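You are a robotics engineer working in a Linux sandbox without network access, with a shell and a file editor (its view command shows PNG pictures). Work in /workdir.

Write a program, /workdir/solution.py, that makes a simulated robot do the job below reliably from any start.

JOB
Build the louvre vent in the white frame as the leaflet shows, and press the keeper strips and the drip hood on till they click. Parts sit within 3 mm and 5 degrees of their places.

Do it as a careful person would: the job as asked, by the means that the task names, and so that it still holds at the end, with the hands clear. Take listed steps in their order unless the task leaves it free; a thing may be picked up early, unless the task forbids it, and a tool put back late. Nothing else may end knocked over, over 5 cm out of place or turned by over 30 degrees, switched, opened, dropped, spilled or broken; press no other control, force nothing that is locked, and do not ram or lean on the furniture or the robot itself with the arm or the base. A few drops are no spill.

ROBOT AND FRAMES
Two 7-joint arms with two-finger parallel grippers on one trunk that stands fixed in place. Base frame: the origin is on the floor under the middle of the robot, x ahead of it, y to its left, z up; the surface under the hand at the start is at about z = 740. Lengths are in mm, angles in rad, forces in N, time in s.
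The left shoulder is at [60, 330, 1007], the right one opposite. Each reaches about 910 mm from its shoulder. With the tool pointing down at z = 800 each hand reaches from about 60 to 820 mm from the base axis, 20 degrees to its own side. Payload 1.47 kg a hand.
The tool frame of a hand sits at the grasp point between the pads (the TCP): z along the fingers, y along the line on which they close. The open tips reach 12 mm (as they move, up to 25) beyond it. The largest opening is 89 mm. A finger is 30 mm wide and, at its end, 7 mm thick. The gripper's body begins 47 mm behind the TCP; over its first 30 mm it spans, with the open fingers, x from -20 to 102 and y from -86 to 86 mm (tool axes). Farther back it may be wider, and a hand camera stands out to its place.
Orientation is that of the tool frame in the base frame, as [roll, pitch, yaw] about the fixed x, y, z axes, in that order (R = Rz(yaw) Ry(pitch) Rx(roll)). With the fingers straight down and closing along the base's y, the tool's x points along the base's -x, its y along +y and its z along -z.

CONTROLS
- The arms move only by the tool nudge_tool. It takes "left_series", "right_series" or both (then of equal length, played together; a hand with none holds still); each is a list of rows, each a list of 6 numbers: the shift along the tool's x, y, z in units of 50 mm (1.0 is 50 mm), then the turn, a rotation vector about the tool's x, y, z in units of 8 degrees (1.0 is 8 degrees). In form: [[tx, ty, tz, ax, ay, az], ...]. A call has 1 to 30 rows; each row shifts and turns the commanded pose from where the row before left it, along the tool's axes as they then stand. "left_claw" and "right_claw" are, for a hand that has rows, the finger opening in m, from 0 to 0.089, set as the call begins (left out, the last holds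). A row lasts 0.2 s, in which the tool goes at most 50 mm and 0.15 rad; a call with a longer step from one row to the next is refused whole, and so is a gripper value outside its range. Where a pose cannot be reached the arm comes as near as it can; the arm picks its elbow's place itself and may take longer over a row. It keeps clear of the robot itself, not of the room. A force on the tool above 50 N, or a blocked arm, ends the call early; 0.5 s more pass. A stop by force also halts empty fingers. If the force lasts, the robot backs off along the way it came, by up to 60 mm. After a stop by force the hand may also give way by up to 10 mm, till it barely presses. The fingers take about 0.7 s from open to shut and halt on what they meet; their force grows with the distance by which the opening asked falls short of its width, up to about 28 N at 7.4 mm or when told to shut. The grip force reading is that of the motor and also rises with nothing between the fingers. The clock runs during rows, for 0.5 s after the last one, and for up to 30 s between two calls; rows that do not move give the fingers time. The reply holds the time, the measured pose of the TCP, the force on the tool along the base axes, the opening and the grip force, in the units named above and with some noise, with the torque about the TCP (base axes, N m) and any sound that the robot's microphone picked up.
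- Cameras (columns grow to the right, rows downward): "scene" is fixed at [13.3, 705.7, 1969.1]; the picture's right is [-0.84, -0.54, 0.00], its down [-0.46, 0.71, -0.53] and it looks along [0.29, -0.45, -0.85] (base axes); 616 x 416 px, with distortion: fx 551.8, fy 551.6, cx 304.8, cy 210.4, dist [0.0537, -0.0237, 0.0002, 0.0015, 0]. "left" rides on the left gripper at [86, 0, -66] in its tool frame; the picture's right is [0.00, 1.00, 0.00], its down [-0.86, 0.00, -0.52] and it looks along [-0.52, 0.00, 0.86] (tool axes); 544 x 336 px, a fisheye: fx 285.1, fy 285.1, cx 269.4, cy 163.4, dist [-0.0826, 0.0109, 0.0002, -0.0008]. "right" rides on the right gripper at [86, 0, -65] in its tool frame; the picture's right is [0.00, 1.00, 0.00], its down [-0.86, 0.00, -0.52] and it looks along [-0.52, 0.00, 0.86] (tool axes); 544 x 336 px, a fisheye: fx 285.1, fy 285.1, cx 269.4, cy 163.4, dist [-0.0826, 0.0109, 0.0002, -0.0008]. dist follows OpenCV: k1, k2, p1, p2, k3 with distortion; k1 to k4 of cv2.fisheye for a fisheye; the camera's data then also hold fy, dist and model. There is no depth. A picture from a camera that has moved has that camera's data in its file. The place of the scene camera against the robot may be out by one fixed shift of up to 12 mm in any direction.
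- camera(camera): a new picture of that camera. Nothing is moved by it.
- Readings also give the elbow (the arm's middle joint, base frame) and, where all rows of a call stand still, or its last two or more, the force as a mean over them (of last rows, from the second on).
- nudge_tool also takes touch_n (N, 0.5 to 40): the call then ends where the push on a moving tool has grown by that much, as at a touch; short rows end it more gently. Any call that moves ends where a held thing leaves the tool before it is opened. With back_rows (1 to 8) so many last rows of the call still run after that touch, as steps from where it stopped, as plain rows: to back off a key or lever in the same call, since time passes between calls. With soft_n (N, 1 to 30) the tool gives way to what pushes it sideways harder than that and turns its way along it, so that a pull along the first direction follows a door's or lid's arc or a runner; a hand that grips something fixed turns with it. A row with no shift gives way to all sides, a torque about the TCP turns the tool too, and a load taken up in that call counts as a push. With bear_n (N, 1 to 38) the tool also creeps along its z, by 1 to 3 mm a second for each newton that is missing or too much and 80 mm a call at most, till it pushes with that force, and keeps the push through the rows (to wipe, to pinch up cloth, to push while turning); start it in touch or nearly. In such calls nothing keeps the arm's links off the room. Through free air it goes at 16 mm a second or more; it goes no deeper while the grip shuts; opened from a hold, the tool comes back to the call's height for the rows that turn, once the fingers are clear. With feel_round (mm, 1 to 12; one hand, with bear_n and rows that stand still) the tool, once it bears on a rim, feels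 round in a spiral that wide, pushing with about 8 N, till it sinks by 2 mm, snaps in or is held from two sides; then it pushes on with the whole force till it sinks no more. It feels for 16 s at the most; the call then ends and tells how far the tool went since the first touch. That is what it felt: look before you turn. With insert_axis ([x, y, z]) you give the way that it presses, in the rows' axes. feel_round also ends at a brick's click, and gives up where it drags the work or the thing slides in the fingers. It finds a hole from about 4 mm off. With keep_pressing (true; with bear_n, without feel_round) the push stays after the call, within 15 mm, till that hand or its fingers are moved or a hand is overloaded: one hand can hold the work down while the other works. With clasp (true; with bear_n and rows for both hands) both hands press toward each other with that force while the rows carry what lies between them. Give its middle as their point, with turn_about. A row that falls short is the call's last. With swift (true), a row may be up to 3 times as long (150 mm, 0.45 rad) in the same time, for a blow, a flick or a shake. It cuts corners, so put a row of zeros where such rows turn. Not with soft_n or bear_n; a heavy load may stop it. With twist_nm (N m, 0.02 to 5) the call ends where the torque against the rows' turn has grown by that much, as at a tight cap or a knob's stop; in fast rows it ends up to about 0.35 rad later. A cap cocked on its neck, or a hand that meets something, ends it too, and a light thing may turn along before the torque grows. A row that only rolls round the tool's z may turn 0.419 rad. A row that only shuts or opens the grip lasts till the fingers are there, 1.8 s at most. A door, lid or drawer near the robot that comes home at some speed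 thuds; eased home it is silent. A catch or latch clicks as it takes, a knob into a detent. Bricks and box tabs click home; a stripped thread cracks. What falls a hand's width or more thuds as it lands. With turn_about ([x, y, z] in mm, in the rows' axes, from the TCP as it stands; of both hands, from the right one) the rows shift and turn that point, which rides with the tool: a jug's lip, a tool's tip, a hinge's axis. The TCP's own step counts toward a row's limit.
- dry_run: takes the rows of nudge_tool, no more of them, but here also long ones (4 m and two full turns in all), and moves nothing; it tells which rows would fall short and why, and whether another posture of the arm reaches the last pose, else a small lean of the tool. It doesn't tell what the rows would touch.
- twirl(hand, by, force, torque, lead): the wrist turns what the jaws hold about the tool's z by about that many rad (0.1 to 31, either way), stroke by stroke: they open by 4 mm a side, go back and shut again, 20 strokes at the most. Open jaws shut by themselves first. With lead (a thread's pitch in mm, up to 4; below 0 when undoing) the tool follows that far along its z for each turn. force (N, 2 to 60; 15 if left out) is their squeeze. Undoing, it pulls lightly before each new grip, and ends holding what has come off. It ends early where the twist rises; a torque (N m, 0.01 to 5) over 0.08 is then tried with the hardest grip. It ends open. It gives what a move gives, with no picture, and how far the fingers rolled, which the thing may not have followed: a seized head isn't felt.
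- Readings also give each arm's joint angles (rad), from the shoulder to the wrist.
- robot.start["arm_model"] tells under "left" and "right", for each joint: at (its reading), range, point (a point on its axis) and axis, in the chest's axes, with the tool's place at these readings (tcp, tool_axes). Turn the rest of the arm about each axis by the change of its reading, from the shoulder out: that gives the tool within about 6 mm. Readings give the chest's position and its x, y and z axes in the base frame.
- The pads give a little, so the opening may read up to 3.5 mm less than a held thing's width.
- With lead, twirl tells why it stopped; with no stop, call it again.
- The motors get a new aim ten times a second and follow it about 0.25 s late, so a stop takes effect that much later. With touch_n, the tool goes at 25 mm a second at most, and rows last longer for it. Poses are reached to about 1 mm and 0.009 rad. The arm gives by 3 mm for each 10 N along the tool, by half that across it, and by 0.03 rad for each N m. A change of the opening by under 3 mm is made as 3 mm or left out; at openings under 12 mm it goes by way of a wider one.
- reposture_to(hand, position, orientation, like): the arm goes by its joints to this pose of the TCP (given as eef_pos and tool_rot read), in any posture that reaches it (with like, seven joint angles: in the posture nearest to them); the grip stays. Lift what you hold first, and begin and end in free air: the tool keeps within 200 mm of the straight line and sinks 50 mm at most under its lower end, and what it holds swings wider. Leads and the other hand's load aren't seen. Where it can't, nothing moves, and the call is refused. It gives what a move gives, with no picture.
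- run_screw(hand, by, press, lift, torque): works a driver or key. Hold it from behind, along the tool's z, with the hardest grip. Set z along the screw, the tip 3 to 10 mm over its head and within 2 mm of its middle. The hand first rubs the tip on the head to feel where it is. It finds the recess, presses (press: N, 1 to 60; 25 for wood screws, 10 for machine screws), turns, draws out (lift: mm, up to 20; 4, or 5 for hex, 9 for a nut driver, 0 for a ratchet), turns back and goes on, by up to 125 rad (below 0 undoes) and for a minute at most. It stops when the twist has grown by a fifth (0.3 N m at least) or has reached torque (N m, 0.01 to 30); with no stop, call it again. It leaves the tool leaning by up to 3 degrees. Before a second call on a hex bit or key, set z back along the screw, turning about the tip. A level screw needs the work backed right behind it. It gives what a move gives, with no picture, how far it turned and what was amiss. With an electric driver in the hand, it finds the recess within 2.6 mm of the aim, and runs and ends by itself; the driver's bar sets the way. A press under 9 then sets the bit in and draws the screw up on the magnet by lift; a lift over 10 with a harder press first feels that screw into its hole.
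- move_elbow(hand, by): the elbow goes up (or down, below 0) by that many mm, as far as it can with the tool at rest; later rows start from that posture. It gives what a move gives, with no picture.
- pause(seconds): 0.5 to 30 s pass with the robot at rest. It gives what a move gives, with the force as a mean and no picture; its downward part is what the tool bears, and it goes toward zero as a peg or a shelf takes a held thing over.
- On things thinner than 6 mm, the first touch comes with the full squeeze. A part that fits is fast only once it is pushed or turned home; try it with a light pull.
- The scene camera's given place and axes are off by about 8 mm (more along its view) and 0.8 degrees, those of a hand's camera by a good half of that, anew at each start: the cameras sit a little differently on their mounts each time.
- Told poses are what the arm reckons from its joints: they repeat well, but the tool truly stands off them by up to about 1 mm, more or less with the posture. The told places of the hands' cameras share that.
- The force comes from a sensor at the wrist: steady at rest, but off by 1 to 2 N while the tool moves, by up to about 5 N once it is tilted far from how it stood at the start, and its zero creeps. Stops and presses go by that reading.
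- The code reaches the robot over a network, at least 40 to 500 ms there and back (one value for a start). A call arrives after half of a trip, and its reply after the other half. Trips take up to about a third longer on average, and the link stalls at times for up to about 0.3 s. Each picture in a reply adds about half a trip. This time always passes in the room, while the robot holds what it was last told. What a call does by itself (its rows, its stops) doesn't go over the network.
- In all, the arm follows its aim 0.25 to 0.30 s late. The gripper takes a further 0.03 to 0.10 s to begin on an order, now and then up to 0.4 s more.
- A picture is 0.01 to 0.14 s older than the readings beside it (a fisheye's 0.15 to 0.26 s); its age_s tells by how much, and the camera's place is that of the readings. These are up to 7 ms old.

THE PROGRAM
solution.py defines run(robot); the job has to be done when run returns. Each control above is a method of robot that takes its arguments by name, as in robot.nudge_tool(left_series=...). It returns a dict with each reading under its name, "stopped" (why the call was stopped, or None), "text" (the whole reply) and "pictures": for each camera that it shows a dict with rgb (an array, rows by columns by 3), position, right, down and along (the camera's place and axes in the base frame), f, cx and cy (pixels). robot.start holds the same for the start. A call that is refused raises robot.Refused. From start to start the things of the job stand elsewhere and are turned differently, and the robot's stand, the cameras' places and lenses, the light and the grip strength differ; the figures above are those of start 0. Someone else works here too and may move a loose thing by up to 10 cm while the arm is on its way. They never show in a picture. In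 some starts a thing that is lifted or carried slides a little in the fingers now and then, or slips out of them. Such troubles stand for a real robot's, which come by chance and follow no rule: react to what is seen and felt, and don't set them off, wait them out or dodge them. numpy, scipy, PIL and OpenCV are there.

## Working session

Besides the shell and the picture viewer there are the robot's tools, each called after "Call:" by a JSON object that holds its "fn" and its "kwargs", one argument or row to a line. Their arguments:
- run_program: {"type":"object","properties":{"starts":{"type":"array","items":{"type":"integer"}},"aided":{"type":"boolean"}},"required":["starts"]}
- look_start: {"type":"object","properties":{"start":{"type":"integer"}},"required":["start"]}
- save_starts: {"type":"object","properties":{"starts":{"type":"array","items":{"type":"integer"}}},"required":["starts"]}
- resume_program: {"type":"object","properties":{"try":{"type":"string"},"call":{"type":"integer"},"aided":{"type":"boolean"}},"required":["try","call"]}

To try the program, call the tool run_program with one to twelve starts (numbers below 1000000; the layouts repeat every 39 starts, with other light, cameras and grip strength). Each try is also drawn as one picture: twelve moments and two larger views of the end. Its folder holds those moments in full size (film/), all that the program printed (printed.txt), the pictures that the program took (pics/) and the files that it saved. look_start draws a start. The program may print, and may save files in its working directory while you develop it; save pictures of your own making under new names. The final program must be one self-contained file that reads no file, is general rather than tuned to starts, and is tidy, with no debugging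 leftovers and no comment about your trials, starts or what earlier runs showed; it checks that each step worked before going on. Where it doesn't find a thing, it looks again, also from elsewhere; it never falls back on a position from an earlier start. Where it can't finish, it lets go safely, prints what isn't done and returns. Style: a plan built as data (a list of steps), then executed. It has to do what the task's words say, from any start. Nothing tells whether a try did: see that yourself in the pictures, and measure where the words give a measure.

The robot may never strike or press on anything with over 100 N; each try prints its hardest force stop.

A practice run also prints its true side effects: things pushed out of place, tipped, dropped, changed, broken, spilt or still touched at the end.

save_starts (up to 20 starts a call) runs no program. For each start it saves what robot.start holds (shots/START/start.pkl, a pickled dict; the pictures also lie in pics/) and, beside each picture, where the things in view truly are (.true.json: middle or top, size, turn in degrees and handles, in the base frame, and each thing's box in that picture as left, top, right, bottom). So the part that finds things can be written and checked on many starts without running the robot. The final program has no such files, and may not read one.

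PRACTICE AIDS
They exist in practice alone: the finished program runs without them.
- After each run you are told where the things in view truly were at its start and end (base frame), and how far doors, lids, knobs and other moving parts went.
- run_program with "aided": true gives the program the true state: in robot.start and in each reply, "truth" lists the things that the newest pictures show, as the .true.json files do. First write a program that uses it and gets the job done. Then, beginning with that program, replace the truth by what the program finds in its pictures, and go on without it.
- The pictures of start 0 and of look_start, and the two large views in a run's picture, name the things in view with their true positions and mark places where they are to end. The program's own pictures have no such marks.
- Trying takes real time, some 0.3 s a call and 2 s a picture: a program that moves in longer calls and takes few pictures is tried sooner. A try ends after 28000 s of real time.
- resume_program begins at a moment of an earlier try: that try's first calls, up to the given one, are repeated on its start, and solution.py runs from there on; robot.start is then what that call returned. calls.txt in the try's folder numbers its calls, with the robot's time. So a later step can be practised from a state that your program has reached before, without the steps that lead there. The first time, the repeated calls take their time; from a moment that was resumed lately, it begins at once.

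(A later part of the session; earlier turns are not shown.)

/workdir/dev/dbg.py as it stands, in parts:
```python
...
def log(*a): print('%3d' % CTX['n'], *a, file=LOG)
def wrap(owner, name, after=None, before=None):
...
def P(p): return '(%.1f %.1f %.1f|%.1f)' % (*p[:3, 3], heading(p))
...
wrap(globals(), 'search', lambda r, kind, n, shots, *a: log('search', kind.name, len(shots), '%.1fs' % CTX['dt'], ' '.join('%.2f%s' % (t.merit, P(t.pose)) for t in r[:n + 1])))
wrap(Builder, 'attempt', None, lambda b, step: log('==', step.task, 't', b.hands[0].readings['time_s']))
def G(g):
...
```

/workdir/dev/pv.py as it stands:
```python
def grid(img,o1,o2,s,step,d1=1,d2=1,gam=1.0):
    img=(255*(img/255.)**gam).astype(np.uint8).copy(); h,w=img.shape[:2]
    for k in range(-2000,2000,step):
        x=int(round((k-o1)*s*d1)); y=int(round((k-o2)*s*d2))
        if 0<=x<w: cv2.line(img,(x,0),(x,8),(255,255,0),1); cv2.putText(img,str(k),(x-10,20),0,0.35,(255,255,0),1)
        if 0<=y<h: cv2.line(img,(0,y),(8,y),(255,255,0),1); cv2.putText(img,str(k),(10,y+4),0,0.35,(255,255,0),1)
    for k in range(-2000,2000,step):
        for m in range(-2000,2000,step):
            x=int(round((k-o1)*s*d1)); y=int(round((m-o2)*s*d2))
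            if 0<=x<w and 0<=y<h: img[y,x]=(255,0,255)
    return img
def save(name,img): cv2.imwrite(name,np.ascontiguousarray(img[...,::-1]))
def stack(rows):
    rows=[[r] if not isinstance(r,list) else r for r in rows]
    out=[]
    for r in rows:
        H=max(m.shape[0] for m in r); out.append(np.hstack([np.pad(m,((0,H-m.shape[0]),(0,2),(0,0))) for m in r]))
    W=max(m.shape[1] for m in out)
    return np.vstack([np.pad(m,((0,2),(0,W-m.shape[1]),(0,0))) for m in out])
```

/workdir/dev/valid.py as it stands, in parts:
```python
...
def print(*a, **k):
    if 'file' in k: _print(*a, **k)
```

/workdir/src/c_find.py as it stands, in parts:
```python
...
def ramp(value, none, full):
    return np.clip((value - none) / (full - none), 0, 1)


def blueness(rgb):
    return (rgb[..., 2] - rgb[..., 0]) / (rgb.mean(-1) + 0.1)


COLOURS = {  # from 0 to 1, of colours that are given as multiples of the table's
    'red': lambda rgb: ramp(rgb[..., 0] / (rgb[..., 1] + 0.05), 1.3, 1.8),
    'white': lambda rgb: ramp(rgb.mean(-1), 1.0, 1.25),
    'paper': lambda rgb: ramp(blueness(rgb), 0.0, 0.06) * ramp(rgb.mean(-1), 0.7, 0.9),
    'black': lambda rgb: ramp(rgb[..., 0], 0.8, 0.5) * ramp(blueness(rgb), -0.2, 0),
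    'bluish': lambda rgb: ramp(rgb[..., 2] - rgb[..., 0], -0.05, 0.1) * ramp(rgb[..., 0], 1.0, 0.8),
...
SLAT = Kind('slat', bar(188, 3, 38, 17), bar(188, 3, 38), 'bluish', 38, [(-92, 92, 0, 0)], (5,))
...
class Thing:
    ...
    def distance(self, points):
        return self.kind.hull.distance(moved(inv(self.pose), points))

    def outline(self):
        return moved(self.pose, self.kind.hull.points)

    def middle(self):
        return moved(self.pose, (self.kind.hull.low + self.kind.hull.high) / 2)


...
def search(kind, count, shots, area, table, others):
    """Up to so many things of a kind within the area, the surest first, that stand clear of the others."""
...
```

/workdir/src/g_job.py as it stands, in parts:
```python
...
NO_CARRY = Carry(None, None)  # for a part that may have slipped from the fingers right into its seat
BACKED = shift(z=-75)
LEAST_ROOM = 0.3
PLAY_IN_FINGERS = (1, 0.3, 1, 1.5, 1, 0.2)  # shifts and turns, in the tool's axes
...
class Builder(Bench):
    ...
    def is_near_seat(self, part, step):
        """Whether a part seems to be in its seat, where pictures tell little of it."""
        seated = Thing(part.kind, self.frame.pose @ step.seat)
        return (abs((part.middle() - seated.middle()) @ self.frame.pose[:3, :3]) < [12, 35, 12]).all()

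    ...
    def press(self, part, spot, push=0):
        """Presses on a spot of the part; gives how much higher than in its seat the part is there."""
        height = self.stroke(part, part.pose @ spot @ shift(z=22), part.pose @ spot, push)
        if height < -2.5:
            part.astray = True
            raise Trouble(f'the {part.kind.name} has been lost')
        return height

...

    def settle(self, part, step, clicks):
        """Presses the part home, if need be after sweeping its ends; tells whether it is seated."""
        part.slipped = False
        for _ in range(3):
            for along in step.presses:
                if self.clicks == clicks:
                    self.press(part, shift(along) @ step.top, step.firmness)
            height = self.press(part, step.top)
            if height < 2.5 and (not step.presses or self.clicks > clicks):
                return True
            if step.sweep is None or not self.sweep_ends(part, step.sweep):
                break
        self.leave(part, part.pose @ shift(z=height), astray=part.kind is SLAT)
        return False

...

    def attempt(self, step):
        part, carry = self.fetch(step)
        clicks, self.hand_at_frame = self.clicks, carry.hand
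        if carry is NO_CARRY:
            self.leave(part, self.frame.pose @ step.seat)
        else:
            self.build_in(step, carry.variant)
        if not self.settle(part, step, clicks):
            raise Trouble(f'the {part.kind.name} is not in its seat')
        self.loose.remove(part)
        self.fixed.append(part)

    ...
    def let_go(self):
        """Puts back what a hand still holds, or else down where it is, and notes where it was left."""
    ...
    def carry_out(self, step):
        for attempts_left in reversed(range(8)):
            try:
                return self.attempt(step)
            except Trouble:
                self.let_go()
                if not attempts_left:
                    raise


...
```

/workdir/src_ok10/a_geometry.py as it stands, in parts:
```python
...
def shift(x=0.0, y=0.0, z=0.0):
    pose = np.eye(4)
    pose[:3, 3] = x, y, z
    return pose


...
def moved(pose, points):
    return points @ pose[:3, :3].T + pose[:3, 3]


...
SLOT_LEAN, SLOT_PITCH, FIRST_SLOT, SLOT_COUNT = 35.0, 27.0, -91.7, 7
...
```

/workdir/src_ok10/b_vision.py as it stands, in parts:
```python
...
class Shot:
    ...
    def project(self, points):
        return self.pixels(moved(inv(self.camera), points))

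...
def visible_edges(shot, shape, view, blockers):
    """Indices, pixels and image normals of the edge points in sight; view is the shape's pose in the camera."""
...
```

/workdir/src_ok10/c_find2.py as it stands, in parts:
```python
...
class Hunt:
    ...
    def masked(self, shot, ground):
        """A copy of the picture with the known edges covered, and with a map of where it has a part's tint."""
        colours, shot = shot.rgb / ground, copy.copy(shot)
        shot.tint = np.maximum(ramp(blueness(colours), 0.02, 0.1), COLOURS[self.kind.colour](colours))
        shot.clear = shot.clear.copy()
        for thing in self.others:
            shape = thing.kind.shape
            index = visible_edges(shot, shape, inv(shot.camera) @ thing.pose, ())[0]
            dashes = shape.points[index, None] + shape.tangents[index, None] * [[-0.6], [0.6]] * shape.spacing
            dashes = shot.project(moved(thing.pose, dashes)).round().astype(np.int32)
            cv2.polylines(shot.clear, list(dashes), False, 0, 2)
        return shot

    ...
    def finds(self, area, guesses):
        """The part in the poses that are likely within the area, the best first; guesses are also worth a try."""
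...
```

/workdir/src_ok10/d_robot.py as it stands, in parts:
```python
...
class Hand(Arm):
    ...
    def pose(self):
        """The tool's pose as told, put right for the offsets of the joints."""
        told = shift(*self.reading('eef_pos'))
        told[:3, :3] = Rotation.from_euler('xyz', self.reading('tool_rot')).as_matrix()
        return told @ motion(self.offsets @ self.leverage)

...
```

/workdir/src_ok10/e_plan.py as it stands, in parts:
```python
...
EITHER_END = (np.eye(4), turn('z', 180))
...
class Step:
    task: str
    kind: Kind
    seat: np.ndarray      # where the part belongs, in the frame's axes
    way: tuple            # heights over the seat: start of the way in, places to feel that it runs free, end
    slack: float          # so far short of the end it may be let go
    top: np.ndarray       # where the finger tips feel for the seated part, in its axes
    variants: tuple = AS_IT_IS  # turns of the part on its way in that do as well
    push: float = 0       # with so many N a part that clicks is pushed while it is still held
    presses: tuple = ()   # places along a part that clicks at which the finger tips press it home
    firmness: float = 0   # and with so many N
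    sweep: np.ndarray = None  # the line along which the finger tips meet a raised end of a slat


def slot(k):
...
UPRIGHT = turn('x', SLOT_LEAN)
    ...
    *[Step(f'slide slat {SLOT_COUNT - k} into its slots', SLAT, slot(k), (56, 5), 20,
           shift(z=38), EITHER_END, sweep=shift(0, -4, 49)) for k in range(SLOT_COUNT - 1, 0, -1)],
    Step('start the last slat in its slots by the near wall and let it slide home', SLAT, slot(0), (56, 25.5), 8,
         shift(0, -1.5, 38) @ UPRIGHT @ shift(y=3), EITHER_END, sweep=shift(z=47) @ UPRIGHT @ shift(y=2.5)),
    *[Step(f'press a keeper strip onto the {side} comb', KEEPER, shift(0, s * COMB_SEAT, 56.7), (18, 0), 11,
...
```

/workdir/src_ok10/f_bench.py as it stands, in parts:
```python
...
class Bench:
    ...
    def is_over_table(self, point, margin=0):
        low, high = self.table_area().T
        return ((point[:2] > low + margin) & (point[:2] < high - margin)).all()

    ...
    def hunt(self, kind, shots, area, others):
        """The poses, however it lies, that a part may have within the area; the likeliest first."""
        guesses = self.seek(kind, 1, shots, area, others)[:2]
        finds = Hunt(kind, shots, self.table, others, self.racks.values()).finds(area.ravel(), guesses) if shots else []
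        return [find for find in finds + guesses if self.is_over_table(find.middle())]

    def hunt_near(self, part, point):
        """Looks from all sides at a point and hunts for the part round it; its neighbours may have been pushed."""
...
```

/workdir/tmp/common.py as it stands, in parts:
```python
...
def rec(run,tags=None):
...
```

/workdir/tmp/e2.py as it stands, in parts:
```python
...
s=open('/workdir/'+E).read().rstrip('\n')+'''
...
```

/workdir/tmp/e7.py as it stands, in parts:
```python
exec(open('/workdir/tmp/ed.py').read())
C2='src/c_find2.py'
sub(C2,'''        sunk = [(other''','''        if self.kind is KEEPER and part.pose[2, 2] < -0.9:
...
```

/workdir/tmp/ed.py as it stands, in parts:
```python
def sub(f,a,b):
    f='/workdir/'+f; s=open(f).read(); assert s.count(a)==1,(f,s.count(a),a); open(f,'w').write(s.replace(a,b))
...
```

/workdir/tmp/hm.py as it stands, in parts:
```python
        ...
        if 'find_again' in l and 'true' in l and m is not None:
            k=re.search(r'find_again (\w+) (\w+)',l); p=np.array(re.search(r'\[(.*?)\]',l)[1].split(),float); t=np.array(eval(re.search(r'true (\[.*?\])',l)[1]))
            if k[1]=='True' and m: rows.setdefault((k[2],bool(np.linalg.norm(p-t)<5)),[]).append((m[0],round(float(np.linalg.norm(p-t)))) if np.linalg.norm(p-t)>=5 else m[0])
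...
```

View /workdir/tmp/q1.png

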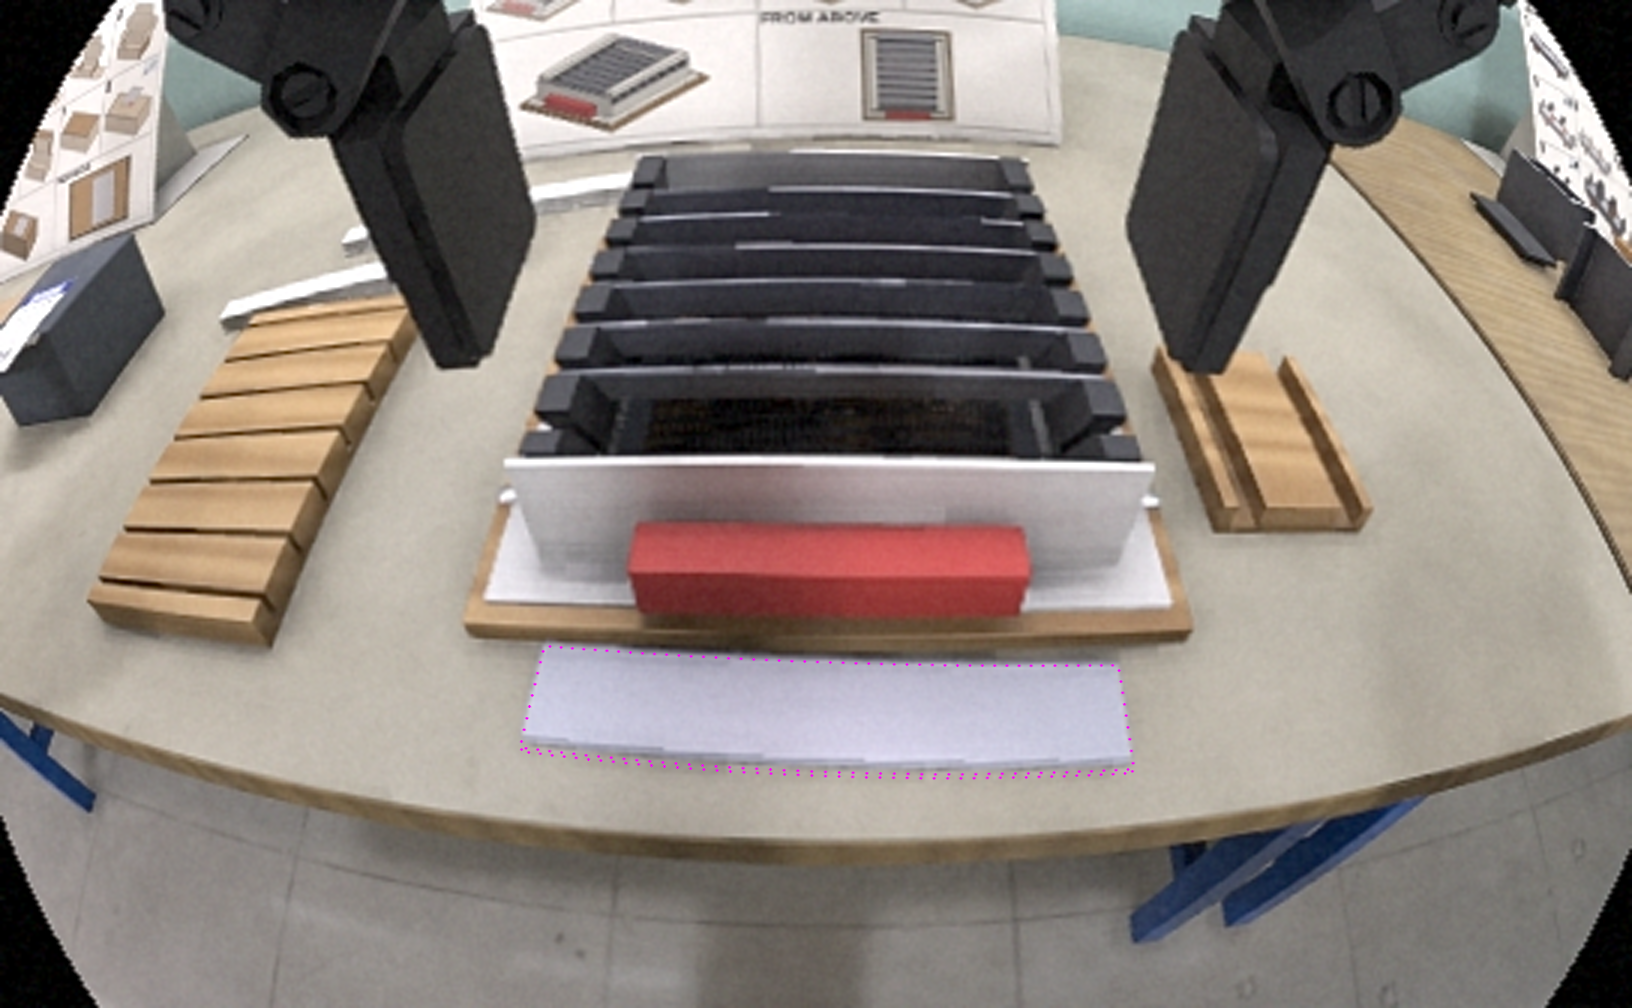

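```bash
cd /workdir; for f in q3 q4 nf i1 i4; do echo "--- $f"; head -c 1500 tmp/$f.py; done; grep -l "find_again" runs/*/log.txt | wc -l; grep -h "find_again" runs/0[56]*/log.txt | grep -c "true \["; ls runs/*/rec.pkl | wc -l
```

```text
--- q3
exec(open('tmp/common.py').read())
S=rec('040_start46')
S=[s for s in S if s.n>=94]
print([(s.n,s.tag) for s in S])
ims=[draw(s,[],0.9) for s in S[:3]+S[-7:-4]+S[-3:]]
im=np.vstack([np.hstack(ims[i:i+3]) for i in (0,3,6)])
cv2.imwrite('tmp/a.png',im[...,::-1])
--- q4
exec(open('tmp/common.py').read())
S=[s for s in rec('040_start46') if s.n>=94]
shots=S[:3]; others=S[0].fixed+S[0].loose
print([(t.kind.name,t.pose[:2,3].round()) for t in others if t.kind is not SLAT])
ims=[]
area=(500,960,-520,-60)
for h in (0,20,40):
    grid = np.stack(np.meshgrid(np.arange(*area[:2], 2.), np.arange(*area[2:], 2.), [745+h]), -1)[:, :, 0]
    col,ed=overhead_view(shots,grid,740)
    ims.append([np.clip(col*160,0,255).astype(np.uint8),np.repeat((COLOURS['blue'](col)*255).astype(np.uint8)[...,None],3,2),np.repeat((abs(ed)*255).clip(0,255).astype(np.uint8)[...,None],3,2)])
    for sh in shots:
        col,ed=overhead_view([sh],grid,740); ims[-1].append(np.clip(col*160,0,255).astype(np.uint8))
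save('tmp/a.png',stack(ims))
for h in (0,20,40):
  for sub_ in [shots]+[[s] for s in shots]:
    k=replace(SCREEN,feet=(h,))
    print(h,len(sub_),[('%.2f'%sc,p[:2,3].round().tolist(),round(heading(p))) for sc,p in itertools.islice(likely_poses(k,sub_,area,740,[]),2)])
--- nf
os_env=__import__('os').environ; os_env['PARTS']='[a-g]_'
exec(open('tmp/dr.py').read())
class R: start=pickle.load(open('/workdir/shots/0/start.pkl','rb'))
S=[s for s in rec('049_start24',['sight_load']) if 550<s.n<562]; sh=S[0]; P=sh.focus.pose
b=Builder(R); b.fixed=list(sh.fixed); b.frame=b.fixed[0]; b.top=Thing(TABLE_TOP,b.frame.pose@shift(-199))
right,left=b.hands
def put(h,j,gap):
    T=h.chain(j)[0]; r=h.readings; r[h.side+'_joint angles']=j; r[h.side+'_eef_pos']=T[:3,3]; r[h.side+'_tool_rot']=Rotation.from_matrix(T[:3,:3]).as_euler('xyz'); r[h.side+'_finger_gap']=gap; h.aim=T
take=[g for g in GRASPS[KEEPER] if abs(g.tool[0,3]-50)<1 and abs(g.tool[2,3]-28)<1 and abs(heading(g.tool))<1][0]
put(right,next(right.ranked_postures([P@take.tool],sh.joints)),19); right.load=Thing(KEEPER,inv(take.tool))
for yaw in (0,180):
  give=P@shift(0,0,-16)@turn('z',yaw)
  for back in (75,130):
    for j in list(left.ranked_postures([give@shift(z=-back)],left.rest))[:3]:
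        put(left,j,27)
        tall=b.fixed+[Thing(obstacle(s),p) for s,p in b.bodies(19,right.load,right.pose)]
        print(yaw,back,j,'strain %.1f'%left.strain(j))
        for route in b.routes(left,left.rest):
            Q=np.vstack([np.linspace(a,c,16)[1:] for a,c in zip([left.joints,*route],route)]); o=[]
            for tool,e,w in zip(*left.chain(Q)):
                links=np.vstack([np.linspace(e,w,5),np.linspace(w,(tool@shift(z=-150))[:3,3],3)])
                o.append([b.height(27,None,tool),links[:,2].min()--- i1
exec(open('/workdir/tmp/common.py').read())
S=rec(24,('inspect','look','pictures'))
S=[s for s in S if s.n>100]
print([(s.n,s.focus.kind.name) for s in S])
ims=[draw(s,[s.focus],1.25) for s in (S[0],S[2],S[3],S[4],S[9],S[10])]
save('/workdir/tmp/a.png',stack([ims[0:2],ims[2:4],ims[4:6]]))
--- i4
exec(open('/workdir/tmp/common.py').read())
S=[s for s in rec(24) if s.n in (204,617,630,421)]
F=S[0].fixed[0].pose; ims=[]
for s in S:
    g=np.stack(np.meshgrid(np.arange(-130,70,.33),np.arange(-260,-110,.33),[18.]),-1)[:,:,0]
    im=sample(s.rgb,s.project(moved(F,g)),cv2.INTER_CUBIC).clip(0,255)
    ims.append(grid(im,-130,-260,1/.33,20,gam=.8)); print(s.n,moved(inv(F),s.camera[:3,3]))
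save('/workdir/tmp/a.png',stack([ims[:2],ims[2:]]))
63
348
153
```

```bash
cd /workdir; cat > tmp/r2.py <<'E'
exec(open('/workdir/tmp/common.py').read())
import re
from multiprocessing import Pool
cases=[]
for f in sorted(glob.glob('/workdir/runs/0[56]*/log.txt')):
    run=f.split('/')[-2]
    if int(run[:3])<51 or not os.path.exists(f.replace('log.txt','rec.pkl')): continue
    prev=0
    for l in open(f):
        if 'find_again' in l and ' slat [' in l and 'true' in l and 'TROUBLE' not in l:
            n=int(l.split()[0]); t=np.array(eval(re.search(r'true (\[.*?\])',l)[1])); p=np.array(re.search(r'slat \[(.*?)\]',l)[1].split(),float)
            cases.append((run,prev,n,t,p,'True slat' in l))
        if 'find_again' in l: prev=int(l.split()[0])
print(len(cases))
class Hunt2(Hunt):
    def masked(self, shot, ground):
        colours, shot = shot.rgb / ground, copy.copy(shot)
        shot.tint = np.maximum(ramp(blueness(colours), 0.02, 0.1), COLOURS[self.kind.colour](colours))
        shot.clear = shot.clear.copy()
        for thing in self.others:
            shape = thing.kind.bare
            index = visible_edges(shot, shape, inv(shot.camera) @ thing.pose, ())[0]
            dashes = shape.points[index, None] + shape.tangents[index, None] * [[-0.6], [0.6]] * shape.spacing
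            dashes = shot.project(moved(thing.pose, dashes)).round().astype(np.int32)
            cv2.polylines(shot.clear, list(dashes), False, 0, 2)
        return shot
def one(c):
    run,prev,n,t,p,ok=c
    S=[s for s in rec(run,['find_again']) if prev<s.n<=n][:5]
    if not S: return
    fo=S[0].focus
    others=S[0].fixed+[o for o in S[0].loose if not (o.kind is SLAT and np.allclose(o.pose,fo.pose))]
    table=S[0].fixed[0].pose[2,3]; sp=fo.middle()
    area=np.clip(sp[:2,None]+[-230,230],[[S[0].fixed[0].pose[0,3]-199],[-640]],[[1000],[700]])
    out=''
    for H_ in (Hunt,Hunt2):
        F=H_(SLAT,S,table,others,[]).finds(area.ravel(),[])
        out+=' | '+(('%3d %s dbl %.1f'%(F[0].merit,(F[0].middle()-t).round(),min([np.median(o.distance(F[0].outline())) for o in others if o.kind is SLAT],default=99))) if F else 'none').ljust(36)
    print(run,n,'fixed',sum(o.kind is SLAT for o in S[0].fixed),t,ok,out,flush=True)
with Pool(2) as P: P.map(one,cases,1)
E
OMP_NUM_THREADS=1 timeout 570 python3 tmp/r2.py
```

```text
131
053_start1 350 fixed 1 [580. 494. 755.] True  | 255 [-2. -0.  2.] dbl 42.1           | 257 [-2. -0.  2.] dbl 42.0          
053_start1 327 fixed 1 [575. 404. 759.] True  | 241 [0. 0. 0.] dbl 22.7              | 254 [-2.  0. -0.] dbl 20.5          
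053_start22 261 fixed 0 [455. 374. 759.] True  | 269 [ 0. -0. -1.] dbl 31.3           | 250 [-2. -0.  0.] dbl 31.2          
053_start1 524 fixed 5 [398. 377. 741.] True  | 251 [ 1. -0.  0.] dbl 154.2          | 251 [ 1. -0.  0.] dbl 154.2         
053_start22 388 fixed 3 [512. 385. 759.] True  | 245 [-0. -0. -1.] dbl 37.6           | 245 [-0. -0. -1.] dbl 37.6          
053_start24 316 fixed 2 [422. 304. 759.] True  | 227 [ 1. -0. -0.] dbl 27.6           | 237 [ 1. -0. -0.] dbl 27.5          
053_start24 339 fixed 2 [427. 394. 755.] True  | 218 [-2. -0.  2.] dbl 43.9           | 216 [-2. -0.  2.] dbl 43.9          
053_start24 466 fixed 5 [364. 305. 759.] True  | 221 [3. 1. 2.] dbl 143.7             | 221 [3. 1. 2.] dbl 143.7            
053_start26 261 fixed 0 [353. 204. 759.] True  | 205 [-2. -1. -0.] dbl 19.3           | 229 [-1. -0. -1.] dbl 19.4          
053_start26 284 fixed 0 [354. 239. 759.] True  | 235 [-2.  0. -0.] dbl 34.0           | 243 [-2.  0. -0.] dbl 34.0          
053_start26 438 fixed 4 [464. 202. 759.] True  | 235 [-1.  0. -3.] dbl 46.8           | 204 [-1.  0. -3.] dbl 47.4          
053_start29 281 fixed 0 [482. 170. 759.] True  | 268 [-2.  0. -0.] dbl 34.3           | 265 [-2.  0. -0.] dbl 34.3          
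053_start29 464 fixed 5 [643. 207. 741.] True  | 208 [-1.  0.  7.] dbl 178.9          | 208 [-1.  0.  7.] dbl 178.9         
053_start29 504 fixed 5 [642. 208. 741.] True  | 265 [-1. -1.  0.] dbl 179.2          | 265 [-1. -1.  0.] dbl 179.2         
053_start29 529 fixed 5 [660. 209. 741.] True  | 157 [ 0. -1. 10.] dbl 179.7          | 157 [ 0. -1. 10.] dbl 179.7         
053_start29 554 fixed 5 [660. 209. 741.] True  | 215 [-1. -1.  0.] dbl 179.7          | 215 [-1. -1.  0.] dbl 179.7         
053_start29 578 fixed 5 [669. 158. 741.] True  | 197 [-1. -1.  0.] dbl 129.2          | 197 [-1. -1.  0.] dbl 129.2         
053_start29 635 fixed 5 [658. 138. 748.] True  | 195 [ 1. -0.  3.] dbl 109.4          | 195 [ 1. -0.  3.] dbl 109.4         
053_start3 289 fixed 1 [478. 255. 759.] True  | 243 [ 0.  0. -0.] dbl 21.4           | 249 [ 0.  0. -0.] dbl 21.4          
053_start3 311 fixed 1 [478. 289. 759.] True  | 201 [ 0. -1.  6.] dbl 32.6           | 249 [-0.  0. -5.] dbl 34.0          
053_start3 498 fixed 5 [394. 254. 759.] True  | 448 [ 0.  0. -0.] dbl 166.0          | 448 [ 0.  0. -0.] dbl 166.0         
053_start32 287 fixed 0 [643. 384. 759.] True  | 276 [-2.  0. -0.] dbl 20.7           | 276 [-2.  0. -0.] dbl 20.7          
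053_start32 340 fixed 0 [642. 475. 758.] True  |  83 [-23. -70.   6.] dbl 0.4         |  86 [-23. -70.   6.] dbl 0.4        
053_start32 582 fixed 6 [743. 397. 741.] True  | 230 [ 2. -0.  0.] dbl 168.6          | 230 [ 2. -0.  0.] dbl 168.6         
053_start32 605 fixed 6 [743. 487. 741.] True  | 172 [-1.  0.  0.] dbl 259.0          | 172 [-1.  0.  0.] dbl 259.0         
053_start5 259 fixed 0 [433. 343. 759.] True  | 217 [-2. -0.  0.] dbl 18.4           | 230 [-2. -0.  1.] dbl 18.4          
053_start5 282 fixed 0 [432. 432. 757.] True  | 249 [-2. -0.  1.] dbl 36.9           | 248 [-2. -0.  1.] dbl 36.9          
053_start5 439 fixed 4 [519. 334. 759.] True  | 265 [ 0. -1. -0.] dbl 40.6           | 265 [ 0. -1. -0.] dbl 40.6          
053_start7 269 fixed 0 [601. 255. 764.] True  | 141 [ 0. -1. -0.] dbl 28.1           | 141 [ 0. -1. -0.] dbl 28.1          
053_start7 328 fixed 1 [566. 254. 759.] True  | 302 [-1. -0. -4.] dbl 22.1           | 286 [-2. -0.  0.] dbl 21.3          
053_start7 351 fixed 1 [565. 289. 759.] True  | 261 [ 0. -1.  0.] dbl 33.3           | 239 [-2. -1.  0.] dbl 33.2          
053_start7 506 fixed 5 [630. 255. 764.] True  | 223 [ 0. -0.  1.] dbl 29.9           | 223 [ 0. -0.  1.] dbl 29.9          
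053_start8 381 fixed 0 [427. 255. 767.] True  | 198 [-2. -0.  9.] dbl 12.4           | 191 [-4. -0. -3.] dbl 10.1          
053_start8 404 fixed 0 [432. 255. 759.] True  | 210 [-2. -0. -0.] dbl 17.0           | 207 [-2. -0. -0.] dbl 17.0          
053_start8 427 fixed 0 [432. 289. 759.] True  | 173 [-2.  0. -0.] dbl 34.3           | 178 [-2.  0.  1.] dbl 34.4          
053_start8 688 fixed 6 [594. 254. 748.] True  | 230 [-0. -1.  1.] dbl 174.8          | 230 [-0. -1.  1.] dbl 174.8         
053_start8 726 fixed 6 [590. 344. 747.] True  | 212 [ 0. -0.  3.] dbl 265.6          | 212 [ 0. -0.  3.] dbl 265.6         
053_start8 749 fixed 6 [597. 344. 759.] True  | 164 [-1. -1.  1.] dbl 265.1          | 164 [-1. -1.  1.] dbl 265.1         
054_start0 261 fixed 0 [394. 325. 783.] True  | 259 [-1.  1. -0.] dbl 20.2           | 246 [-1.  1. -0.] dbl 20.3          
054_start0 330 fixed 0 [389. 326. 784.] True  | 134 [ 0. -0. -1.] dbl 27.7           | 125 [ 0. -0. -1.] dbl 27.7          
054_start0 484 fixed 4 [467. 405. 767.] True  | 182 [-2.  0.  3.] dbl 12.9           | 176 [-2.  0.  3.] dbl 12.9          
054_start0 507 fixed 4 [471. 406. 759.] True  | 200 [-2. -0. -0.] dbl 17.0           | 198 [-2. -0. -0.] dbl 17.0          
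054_start0 530 fixed 4 [471. 370. 759.] True  | 211 [-2.  1. -0.] dbl 34.8           | 210 [-2.  1. -0.] dbl 34.8          
054_start0 589 fixed 5 [450. 405. 764.] True  | 151 [-2.  0. -0.] dbl 61.6           | 151 [-2.  0. -0.] dbl 61.6          
054_start15 363 fixed 2 [408. 357. 759.] True  | 160 [-1. -0. -2.] dbl 24.7           | 128 [-1. -0. -3.] dbl 24.8          
054_start15 385 fixed 2 [409. 404. 759.] True  | 185 [-1. -0. -1.] dbl 41.9           | 234 [-0.  0. -4.] dbl 42.2          
054_start15 516 fixed 4 [474. 285. 759.] True  | 124 [-0. -1. -3.] dbl 86.2           | 125 [-1.  2. -7.] dbl 87.5          
054_start18 314 fixed 1 [520. 307. 764.] True  | 125 [-0. -0. -0.] dbl 30.0           | 118 [ 0. -0. -1.] dbl 29.6          
054_start18 454 fixed 5 [424. 290. 759.] True  | 229 [-2. -0. -4.] dbl 161.3          | 229 [-2. -0. -4.] dbl 161.3         
054_start18 524 fixed 6 [611. 303. 764.] True  | 183 [ 0.  0. -0.] dbl 174.7          | 183 [ 0.  0. -0.] dbl 174.7         
054_start2 257 fixed 0 [480. 207. 759.] True  | 123 [-1.  0. -2.] dbl 20.9           | 121 [0. 0. 0.] dbl 19.2             
054_start2 280 fixed 0 [480. 239. 759.] True  | 165 [ 1. -0. -1.] dbl 33.8           | 171 [ 1.  0. -1.] dbl 33.8          
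054_start2 424 fixed 3 [463. 166. 759.] True  | 263 [-1. -0. -1.] dbl 39.6           | 269 [-1. -0. -1.] dbl 39.6          
054_start2 492 fixed 4 [488. 206. 759.] True  | 240 [-1. -1. -1.] dbl 72.9           | 240 [-1. -1. -1.] dbl 72.9          
054_start21 293 fixed 0 [369. 274. 759.] True  | 188 [-2.  0. -2.] dbl 30.9           | 155 [-2.  0. -0.] dbl 31.1          
054_start21 318 fixed 0 [368. 274. 759.] True  | 167 [-2. -1. -2.] dbl 31.7           | 150 [-2. -1. -1.] dbl 31.7          
054_start21 476 fixed 4 [395. 247. 759.] True  | 230 [-0.  0. -0.] dbl 63.0           | 230 [-0.  0. -0.] dbl 63.0          
054_start38 261 fixed 0 [567. 305. 759.] True  | 213 [-0.  0. -5.] dbl 23.0           | 187 [ 0.  0. -1.] dbl 22.5          
054_start38 284 fixed 0 [569. 339. 759.] True  | 224 [-2.  0. -1.] dbl 33.3           | 206 [-2.  0. -1.] dbl 33.3          
054_start38 440 fixed 4 [484. 303. 741.] True  | 370 [1. 0. 0.] dbl 186.7             | 370 [1. 0. 0.] dbl 186.7            
054_start38 476 fixed 4 [543. 216. 741.] True  | 203 [-0. -1.  8.] dbl 119.7          | 203 [-0. -1.  8.] dbl 119.7         
054_start4 260 fixed 0 [450. 159. 798.] True  | 189 [ 0. -0.  1.] dbl 52.0           | 172 [0. 0. 1.] dbl 51.3             
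054_start4 312 fixed 1 [440. 304. 764.] True  | 207 [ 0.  1. -0.] dbl 29.6           | 183 [ 0.  1. -1.] dbl 29.7          
054_start4 339 fixed 1 [440. 305. 764.] True  | 184 [ 0.  0. -0.] dbl 29.7           | 185 [-2.  0. -0.] dbl 31.4          
054_start4 444 fixed 4 [530. 305. 764.] True  | 162 [ 0.  0. -1.] dbl 27.4           | 151 [ 0.  0. -1.] dbl 27.5          
054_start4 499 fixed 5 [469. 305. 759.] True  | 334 [ 0. -1. -0.] dbl 90.9           | 334 [ 0. -1. -0.] dbl 90.9          
054_start6 347 fixed 2 [496. 360. 759.] True  | 214 [-0. -1. -0.] dbl 33.6           | 207 [-0. -1. -0.] dbl 33.5          
054_start6 506 fixed 5 [528. 211. 785.] True  |  98 [ 0. -0.  0.] dbl 38.5           |  96 [ 0. -0.  0.] dbl 38.6          
054_start9 328 fixed 0 [463. 113. 798.] True  | 136 [-1. -0. -0.] dbl 48.4           | 129 [-0.  1. -0.] dbl 47.5          
054_start9 468 fixed 4 [515. 169. 772.] True  | 344 [-0.  0. -1.] dbl 42.7           | 337 [-0.  0. -1.] dbl 42.7          
068_start13 261 fixed 0 [600. -64. 779.] True  | 131 [0. 5. 0.] dbl 169.1             | 123 [ 0. 16. -1.] dbl 158.6         
068_start13 366 fixed 2 [510. -66. 802.] True  | 185 [-0.  0. -1.] dbl 38.6           | 185 [-0.  0. -1.] dbl 38.6          
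068_start13 497 fixed 5 [424. -66. 801.] True  | 227 [-1. -0.  0.] dbl 42.8           | 227 [-1. -0.  0.] dbl 42.8          
068_start23 260 fixed 0 [645. -13. 787.] True  |  60 [11. -5. 11.] dbl 178.9          |  60 [11. -5. 11.] dbl 178.9         
068_start23 408 fixed 3 [570. -15. 779.] True  |  83 [-1. -1. -1.] dbl 21.9           |  83 [-1. -1. -1.] dbl 21.9          
068_start23 543 fixed 5 [516. -16. 779.] True  |  94 [ 6.  0. 21.] dbl 12.0           | 155 [-0. -1. -0.] dbl 20.7          
068_start27 260 fixed 0 [645.  35. 787.] True  | 135 [ 6. -1.  0.] dbl 175.8          | 135 [ 6. -1.  0.] dbl 175.8         
068_start27 344 fixed 0 [522. 304. 764.] True  | 203 [-1. -1.  0.] dbl 28.4           | 200 [-1. -1.  0.] dbl 28.4          
068_start27 424 fixed 0 [520. 304. 764.] True  | 223 [ 1.  0. -2.] dbl 29.0           | 214 [1. 0. 3.] dbl 28.7             
068_start27 506 fixed 0 [520. 305. 764.] True  | 158 [0. 0. 3.] dbl 29.3              | 166 [1. 0. 1.] dbl 29.2             
068_start27 588 fixed 0 [521. 305. 764.] True  | 166 [ 0. -1.  4.] dbl 28.7           | 196 [-0. -1. -1.] dbl 29.0          
068_start27 668 fixed 0 [521. 304. 764.] True  | 216 [-0. -1.  3.] dbl 28.9           | 229 [-0. -1. -1.] dbl 29.1          
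068_start27 750 fixed 0 [520. 303. 764.] True  | 227 [ 1. -0.  2.] dbl 28.6           | 205 [ 1. -0.  2.] dbl 28.4          
068_start31 257 fixed 0 [601.  84. 779.] True  | 212 [ 5. -1.  4.] dbl 177.3          | 212 [ 5. -1.  4.] dbl 177.3         
068_start31 339 fixed 0 [411. 355. 764.] True  | 187 [ 0. -1. -0.] dbl 28.7           | 187 [ 0. -1. -0.] dbl 28.7          
068_start31 421 fixed 0 [411. 355. 764.] True  | 209 [ 1. -1. -0.] dbl 29.1           | 209 [ 1. -1. -0.] dbl 29.1          
068_start31 503 fixed 0 [411. 355. 764.] True  | 167 [ 1. -1. -0.] dbl 29.3           | 167 [ 1. -1. -0.] dbl 29.3          
068_start31 585 fixed 0 [411. 355. 764.] True  | 179 [ 1. -0. -0.] dbl 29.3           | 179 [ 1. -0. -0.] dbl 29.3          
068_start31 666 fixed 0 [410. 355. 764.] True  | 200 [-2.  0.  0.] dbl 25.7           | 200 [-2.  0.  0.] dbl 25.7          
068_start31 749 fixed 0 [412. 355. 764.] True  | 147 [-1.  0. -0.] dbl 28.5           | 147 [-1.  0. -0.] dbl 28.5          
068_start36 230 fixed 0 [522.  35. 802.] True  | 191 [ 1.  1. -0.] dbl 174.7          | 191 [ 1.  1. -0.] dbl 174.7         
068_start36 334 fixed 2 [453.  34. 802.] True  | 147 [ 0.  1. -0.] dbl 43.7           | 147 [ 0.  1. -0.] dbl 43.7          
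068_start36 488 fixed 4 [443.  35. 779.] True  | 130 [-0. -3.  2.] dbl 20.1           | 228 [ 1. -6. -1.] dbl 20.9          
068_start8 272 fixed 0 [573. -16. 809.] True  | 209 [ 0.  0. -0.] dbl 176.5          | 209 [ 0.  0. -0.] dbl 176.5         
068_start8 330 fixed 1 [532. -16. 802.] True  | 181 [-0.  0. -1.] dbl 42.8           | 181 [-0.  0. -1.] dbl 42.8          
068_start8 515 fixed 5 [466. -15. 779.] True  | 146 [-0. 17.  2.] dbl 19.7           | 146 [-0. 17.  2.] dbl 19.7          
068_start8 400 fixed 2 [382. 255. 764.] True  | 193 [2. 0. 0.] dbl 86.2              | 193 [2. 0. 0.] dbl 86.2             
069_start10 295 fixed 0 [600. -15. 779.] True  | 136 [0. 3. 2.] dbl 172.5             | 136 [0. 3. 2.] dbl 172.5            
068_start8 596 fixed 5 [462. -23. 784.] True  | 159 [ 1. -0.  0.] dbl 21.3           | 159 [ 1. -0.  0.] dbl 21.3          
069_start10 481 fixed 5 [431. -12. 802.] True  | 196 [ 0.  1. -0.] dbl 36.5           | 195 [ 0.  1. -0.] dbl 36.5          
069_start10 365 fixed 2 [547. -15. 779.] True  | 173 [ 0. -0.  1.] dbl 19.9           | 183 [  0. -10.  -0.] dbl 20.5       
069_start13 248 fixed 0 [600. -65. 779.] True  | 107 [ 5. -2.  1.] dbl 177.4          | 107 [ 5. -2.  1.] dbl 177.4         
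069_start13 316 fixed 2 [514. -66. 802.] True  | 187 [-1. -1. -2.] dbl 35.7           | 186 [-1. -1. -2.] dbl 35.7          
069_start13 421 fixed 4 [457. -65. 802.] True  | 192 [ 0. -1. -2.] dbl 37.5           | 192 [ 0. -1. -2.] dbl 37.5          
069_start13 558 fixed 6 [466. -65. 779.] False  | none                                 | 150 [-107.   -1.  -34.] dbl 105.5   
069_start13 610 fixed 6 [547. -66. 779.] True  | 131 [  0. -29.   3.] dbl 2.8         | none                                
069_start16 247 fixed 0 [700.  84. 779.] True  | 167 [ 8. -1. 19.] dbl 176.7          | 167 [ 8. -1. 19.] dbl 176.7         
069_start16 305 fixed 0 [701.  84. 779.] True  |  90 [-1. -6.  3.] dbl 181.8          |  90 [-1. -6.  3.] dbl 181.8         
069_start16 376 fixed 2 [612.  87. 802.] True  | 248 [0. 1. 0.] dbl 36.7              | 249 [0. 1. 0.] dbl 36.7             
069_start16 508 fixed 5 [566.  86. 779.] True  | 147 [  1. -44.  -0.] dbl 21.9        | 175 [ 0. -4.  3.] dbl 19.4          
069_start23 259 fixed 0 [645. -15. 787.] True  | 129 [-1. -0.  1.] dbl 175.8          | 129 [-1. -0.  1.] dbl 175.8         
069_start23 346 fixed 2 [564. -15. 802.] True  | 161 [-0.  1. -2.] dbl 35.4           | 163 [-0.  1. -2.] dbl 35.4          
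069_start23 512 fixed 5 [480. -15. 802.] True  | 124 [-0. -0. -0.] dbl 37.3           | 124 [-0. -0. -0.] dbl 37.3          
069_start27 218 fixed 0 [650.  35. 779.] True  | 169 [ 1.  6. -4.] dbl 169.2          | 169 [ 1.  6. -4.] dbl 169.2         
069_start27 303 fixed 2 [597.  35. 779.] True  | 192 [-1.  6.  3.] dbl 19.5           | 192 [-1.  6.  3.] dbl 19.5          
069_start27 417 fixed 5 [511.  33. 787.] True  | 187 [-0. -0. -2.] dbl 22.3           | 187 [-0. -0. -2.] dbl 22.3          
069_start27 495 fixed 6 [397.  37. 741.] True  |  59 [119.   3.  40.] dbl 0.8         | 179 [-1. -0.  1.] dbl 117.7         
069_start31 240 fixed 0 [470. 354. 764.] True  | 207 [-0. -0. -0.] dbl 27.0           | 169 [-1. -0. -0.] dbl 26.5          
069_start31 275 fixed 0 [601.  86. 779.] True  | 220 [ 5. 14.  4.] dbl 160.8          | 220 [ 5. 14.  4.] dbl 160.8         
069_start31 371 fixed 3 [520.  85. 779.] True  | 144 [-0. -2.  2.] dbl 19.5           | 144 [-0. -2.  2.] dbl 19.5          
069_start31 439 fixed 5 [440.  85. 809.] True  | 211 [-0.  0. -0.] dbl 35.4           | 211 [-0.  0. -0.] dbl 35.4          
069_start36 251 fixed 0 [551.  34. 779.] True  | 128 [ 7.  2. 17.] dbl 174.5          | 128 [ 7.  2. 17.] dbl 174.5         
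069_start36 309 fixed 0 [551.  34. 779.] True  | 120 [-13.  18.  -4.] dbl 158.3       | 120 [-13.  18.  -4.] dbl 158.3      
069_start36 364 fixed 0 [549.  34. 780.] True  |  72 [ 7.  1. 11.] dbl 175.1          |  72 [ 7.  1. 11.] dbl 175.1         
069_start36 433 fixed 2 [497.  34. 779.] True  | 184 [ -0. -10.  -1.] dbl 21.0        | 184 [ -0. -10.  -1.] dbl 21.0       
069_start36 529 fixed 5 [416.  35. 779.] True  | 236 [-0.  0. -0.] dbl 20.4           | 236 [-0.  0. -0.] dbl 20.4          
069_start36 570 fixed 6 [384.  34. 787.] True  | 216 [-0. -1. -2.] dbl 22.4           | 216 [-0. -1. -2.] dbl 22.4          
069_start8 251 fixed 0 [561. -15. 802.] True  | 212 [0. 0. 0.] dbl 174.8             | 212 [0. 0. 0.] dbl 174.8            
069_start8 356 fixed 2 [547. -15. 779.] True  | 195 [ 0. -3. -0.] dbl 20.3           | 195 [ 0. -3. -0.] dbl 20.3          
069_start8 391 fixed 3 [412. 256. 764.] True  | 151 [-0. -0. -2.] dbl 29.6           | 151 [-0. -0. -2.] dbl 29.6          
069_start8 477 fixed 5 [466. -15. 779.] True  | 169 [-1. -3.  3.] dbl 19.3           | 169 [-1. -3.  3.] dbl 19.3          
```

```bash
cd /workdir; cp -r src src_ok11pre; python3 - <<'E'
exec(open('/workdir/tmp/ed.py').read())
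C2='src/c_find2.py'
sub(C2,"""            shape = thing.kind.shape
            index = visible_edges""","""            shape = thing.kind.bare
            index = visible_edges""")
sub(F,"""        return [find for find in finds + guesses if self.is_over_table(find.middle())]
""","""        return [find for find in finds + guesses if self.is_over_table(find.middle())
                and all(np.median(other.distance(find.outline())) > 4 for other in others if other.kind is kind)]
""")
sub(G,"< [12, 35, 12]).all()","< [12, 60, 12]).all()")
sub(E,"""    sweep: np.ndarray = None  # the line along which the finger tips meet a raised end of a slat
""","""    sweep: np.ndarray = None  # the line along which the finger tips meet a raised end of a slat
    ends: tuple = ()      # places along a part that has given trouble at which they also feel for it
""")
sub(E,"""           shift(z=38), EITHER_END, sweep=shift(0, -4, 49)) for k in range(SLOT_COUNT - 1, 0, -1)],""",
"""           shift(z=38), EITHER_END, sweep=shift(0, -4, 49), ends=(55, -55)) for k in range(SLOT_COUNT - 1, 0, -1)],""")
sub(E,"""         shift(0, -1.5, 38) @ UPRIGHT @ shift(y=3), EITHER_END, sweep=shift(z=47) @ UPRIGHT @ shift(y=2.5)),""",
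"""         shift(0, -1.5, 38) @ UPRIGHT @ shift(y=3), EITHER_END, sweep=shift(z=47) @ UPRIGHT @ shift(y=2.5),
         ends=(55, -55)),""")
sub(G,"""    def settle(self, part, step, clicks):""","""    def settle(self, part, step, clicks, doubtful):""")
sub(G,"""            height = self.press(part, step.top)
            if height < 2.5""","""            height = self.press(part, step.top)
            for along in step.ends if doubtful and height < 2.5 else ():
                height = max(height, self.press(part, shift(along) @ step.top))
            if height < 2.5""")
sub(G,"""    def attempt(self, step):""","""    def attempt(self, step, again):""")
sub(G,"self.settle(part, step, clicks):\n            raise","self.settle(part, step, clicks, doubtful=again):\n            raise")
sub(G,"""        for attempts_left in reversed(range(8)):
            try:
                return self.attempt(step)
            except Trouble:
                self.let_go()
                if not attempts_left:
                    raise
""","""        for failures in range(ATTEMPTS):
            try:
                return self.attempt(step, again=failures > 0)
            except Trouble:
                self.let_go()
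                if failures + 1 == ATTEMPTS:
                    raise
""")
sub(G,"BACKED = shift(z=-75)\n","ATTEMPTS = 8\nBACKED = shift(z=-75)\n")
sub('dev/dbg.py',"wrap(Builder, 'attempt', None, lambda b, step: log(","wrap(Builder, 'attempt', None, lambda b, step, again: log(")
E
awk 'length>120' src/*.py; ./mk.sh dbg dropin
```

```text
2059 solution.py
```

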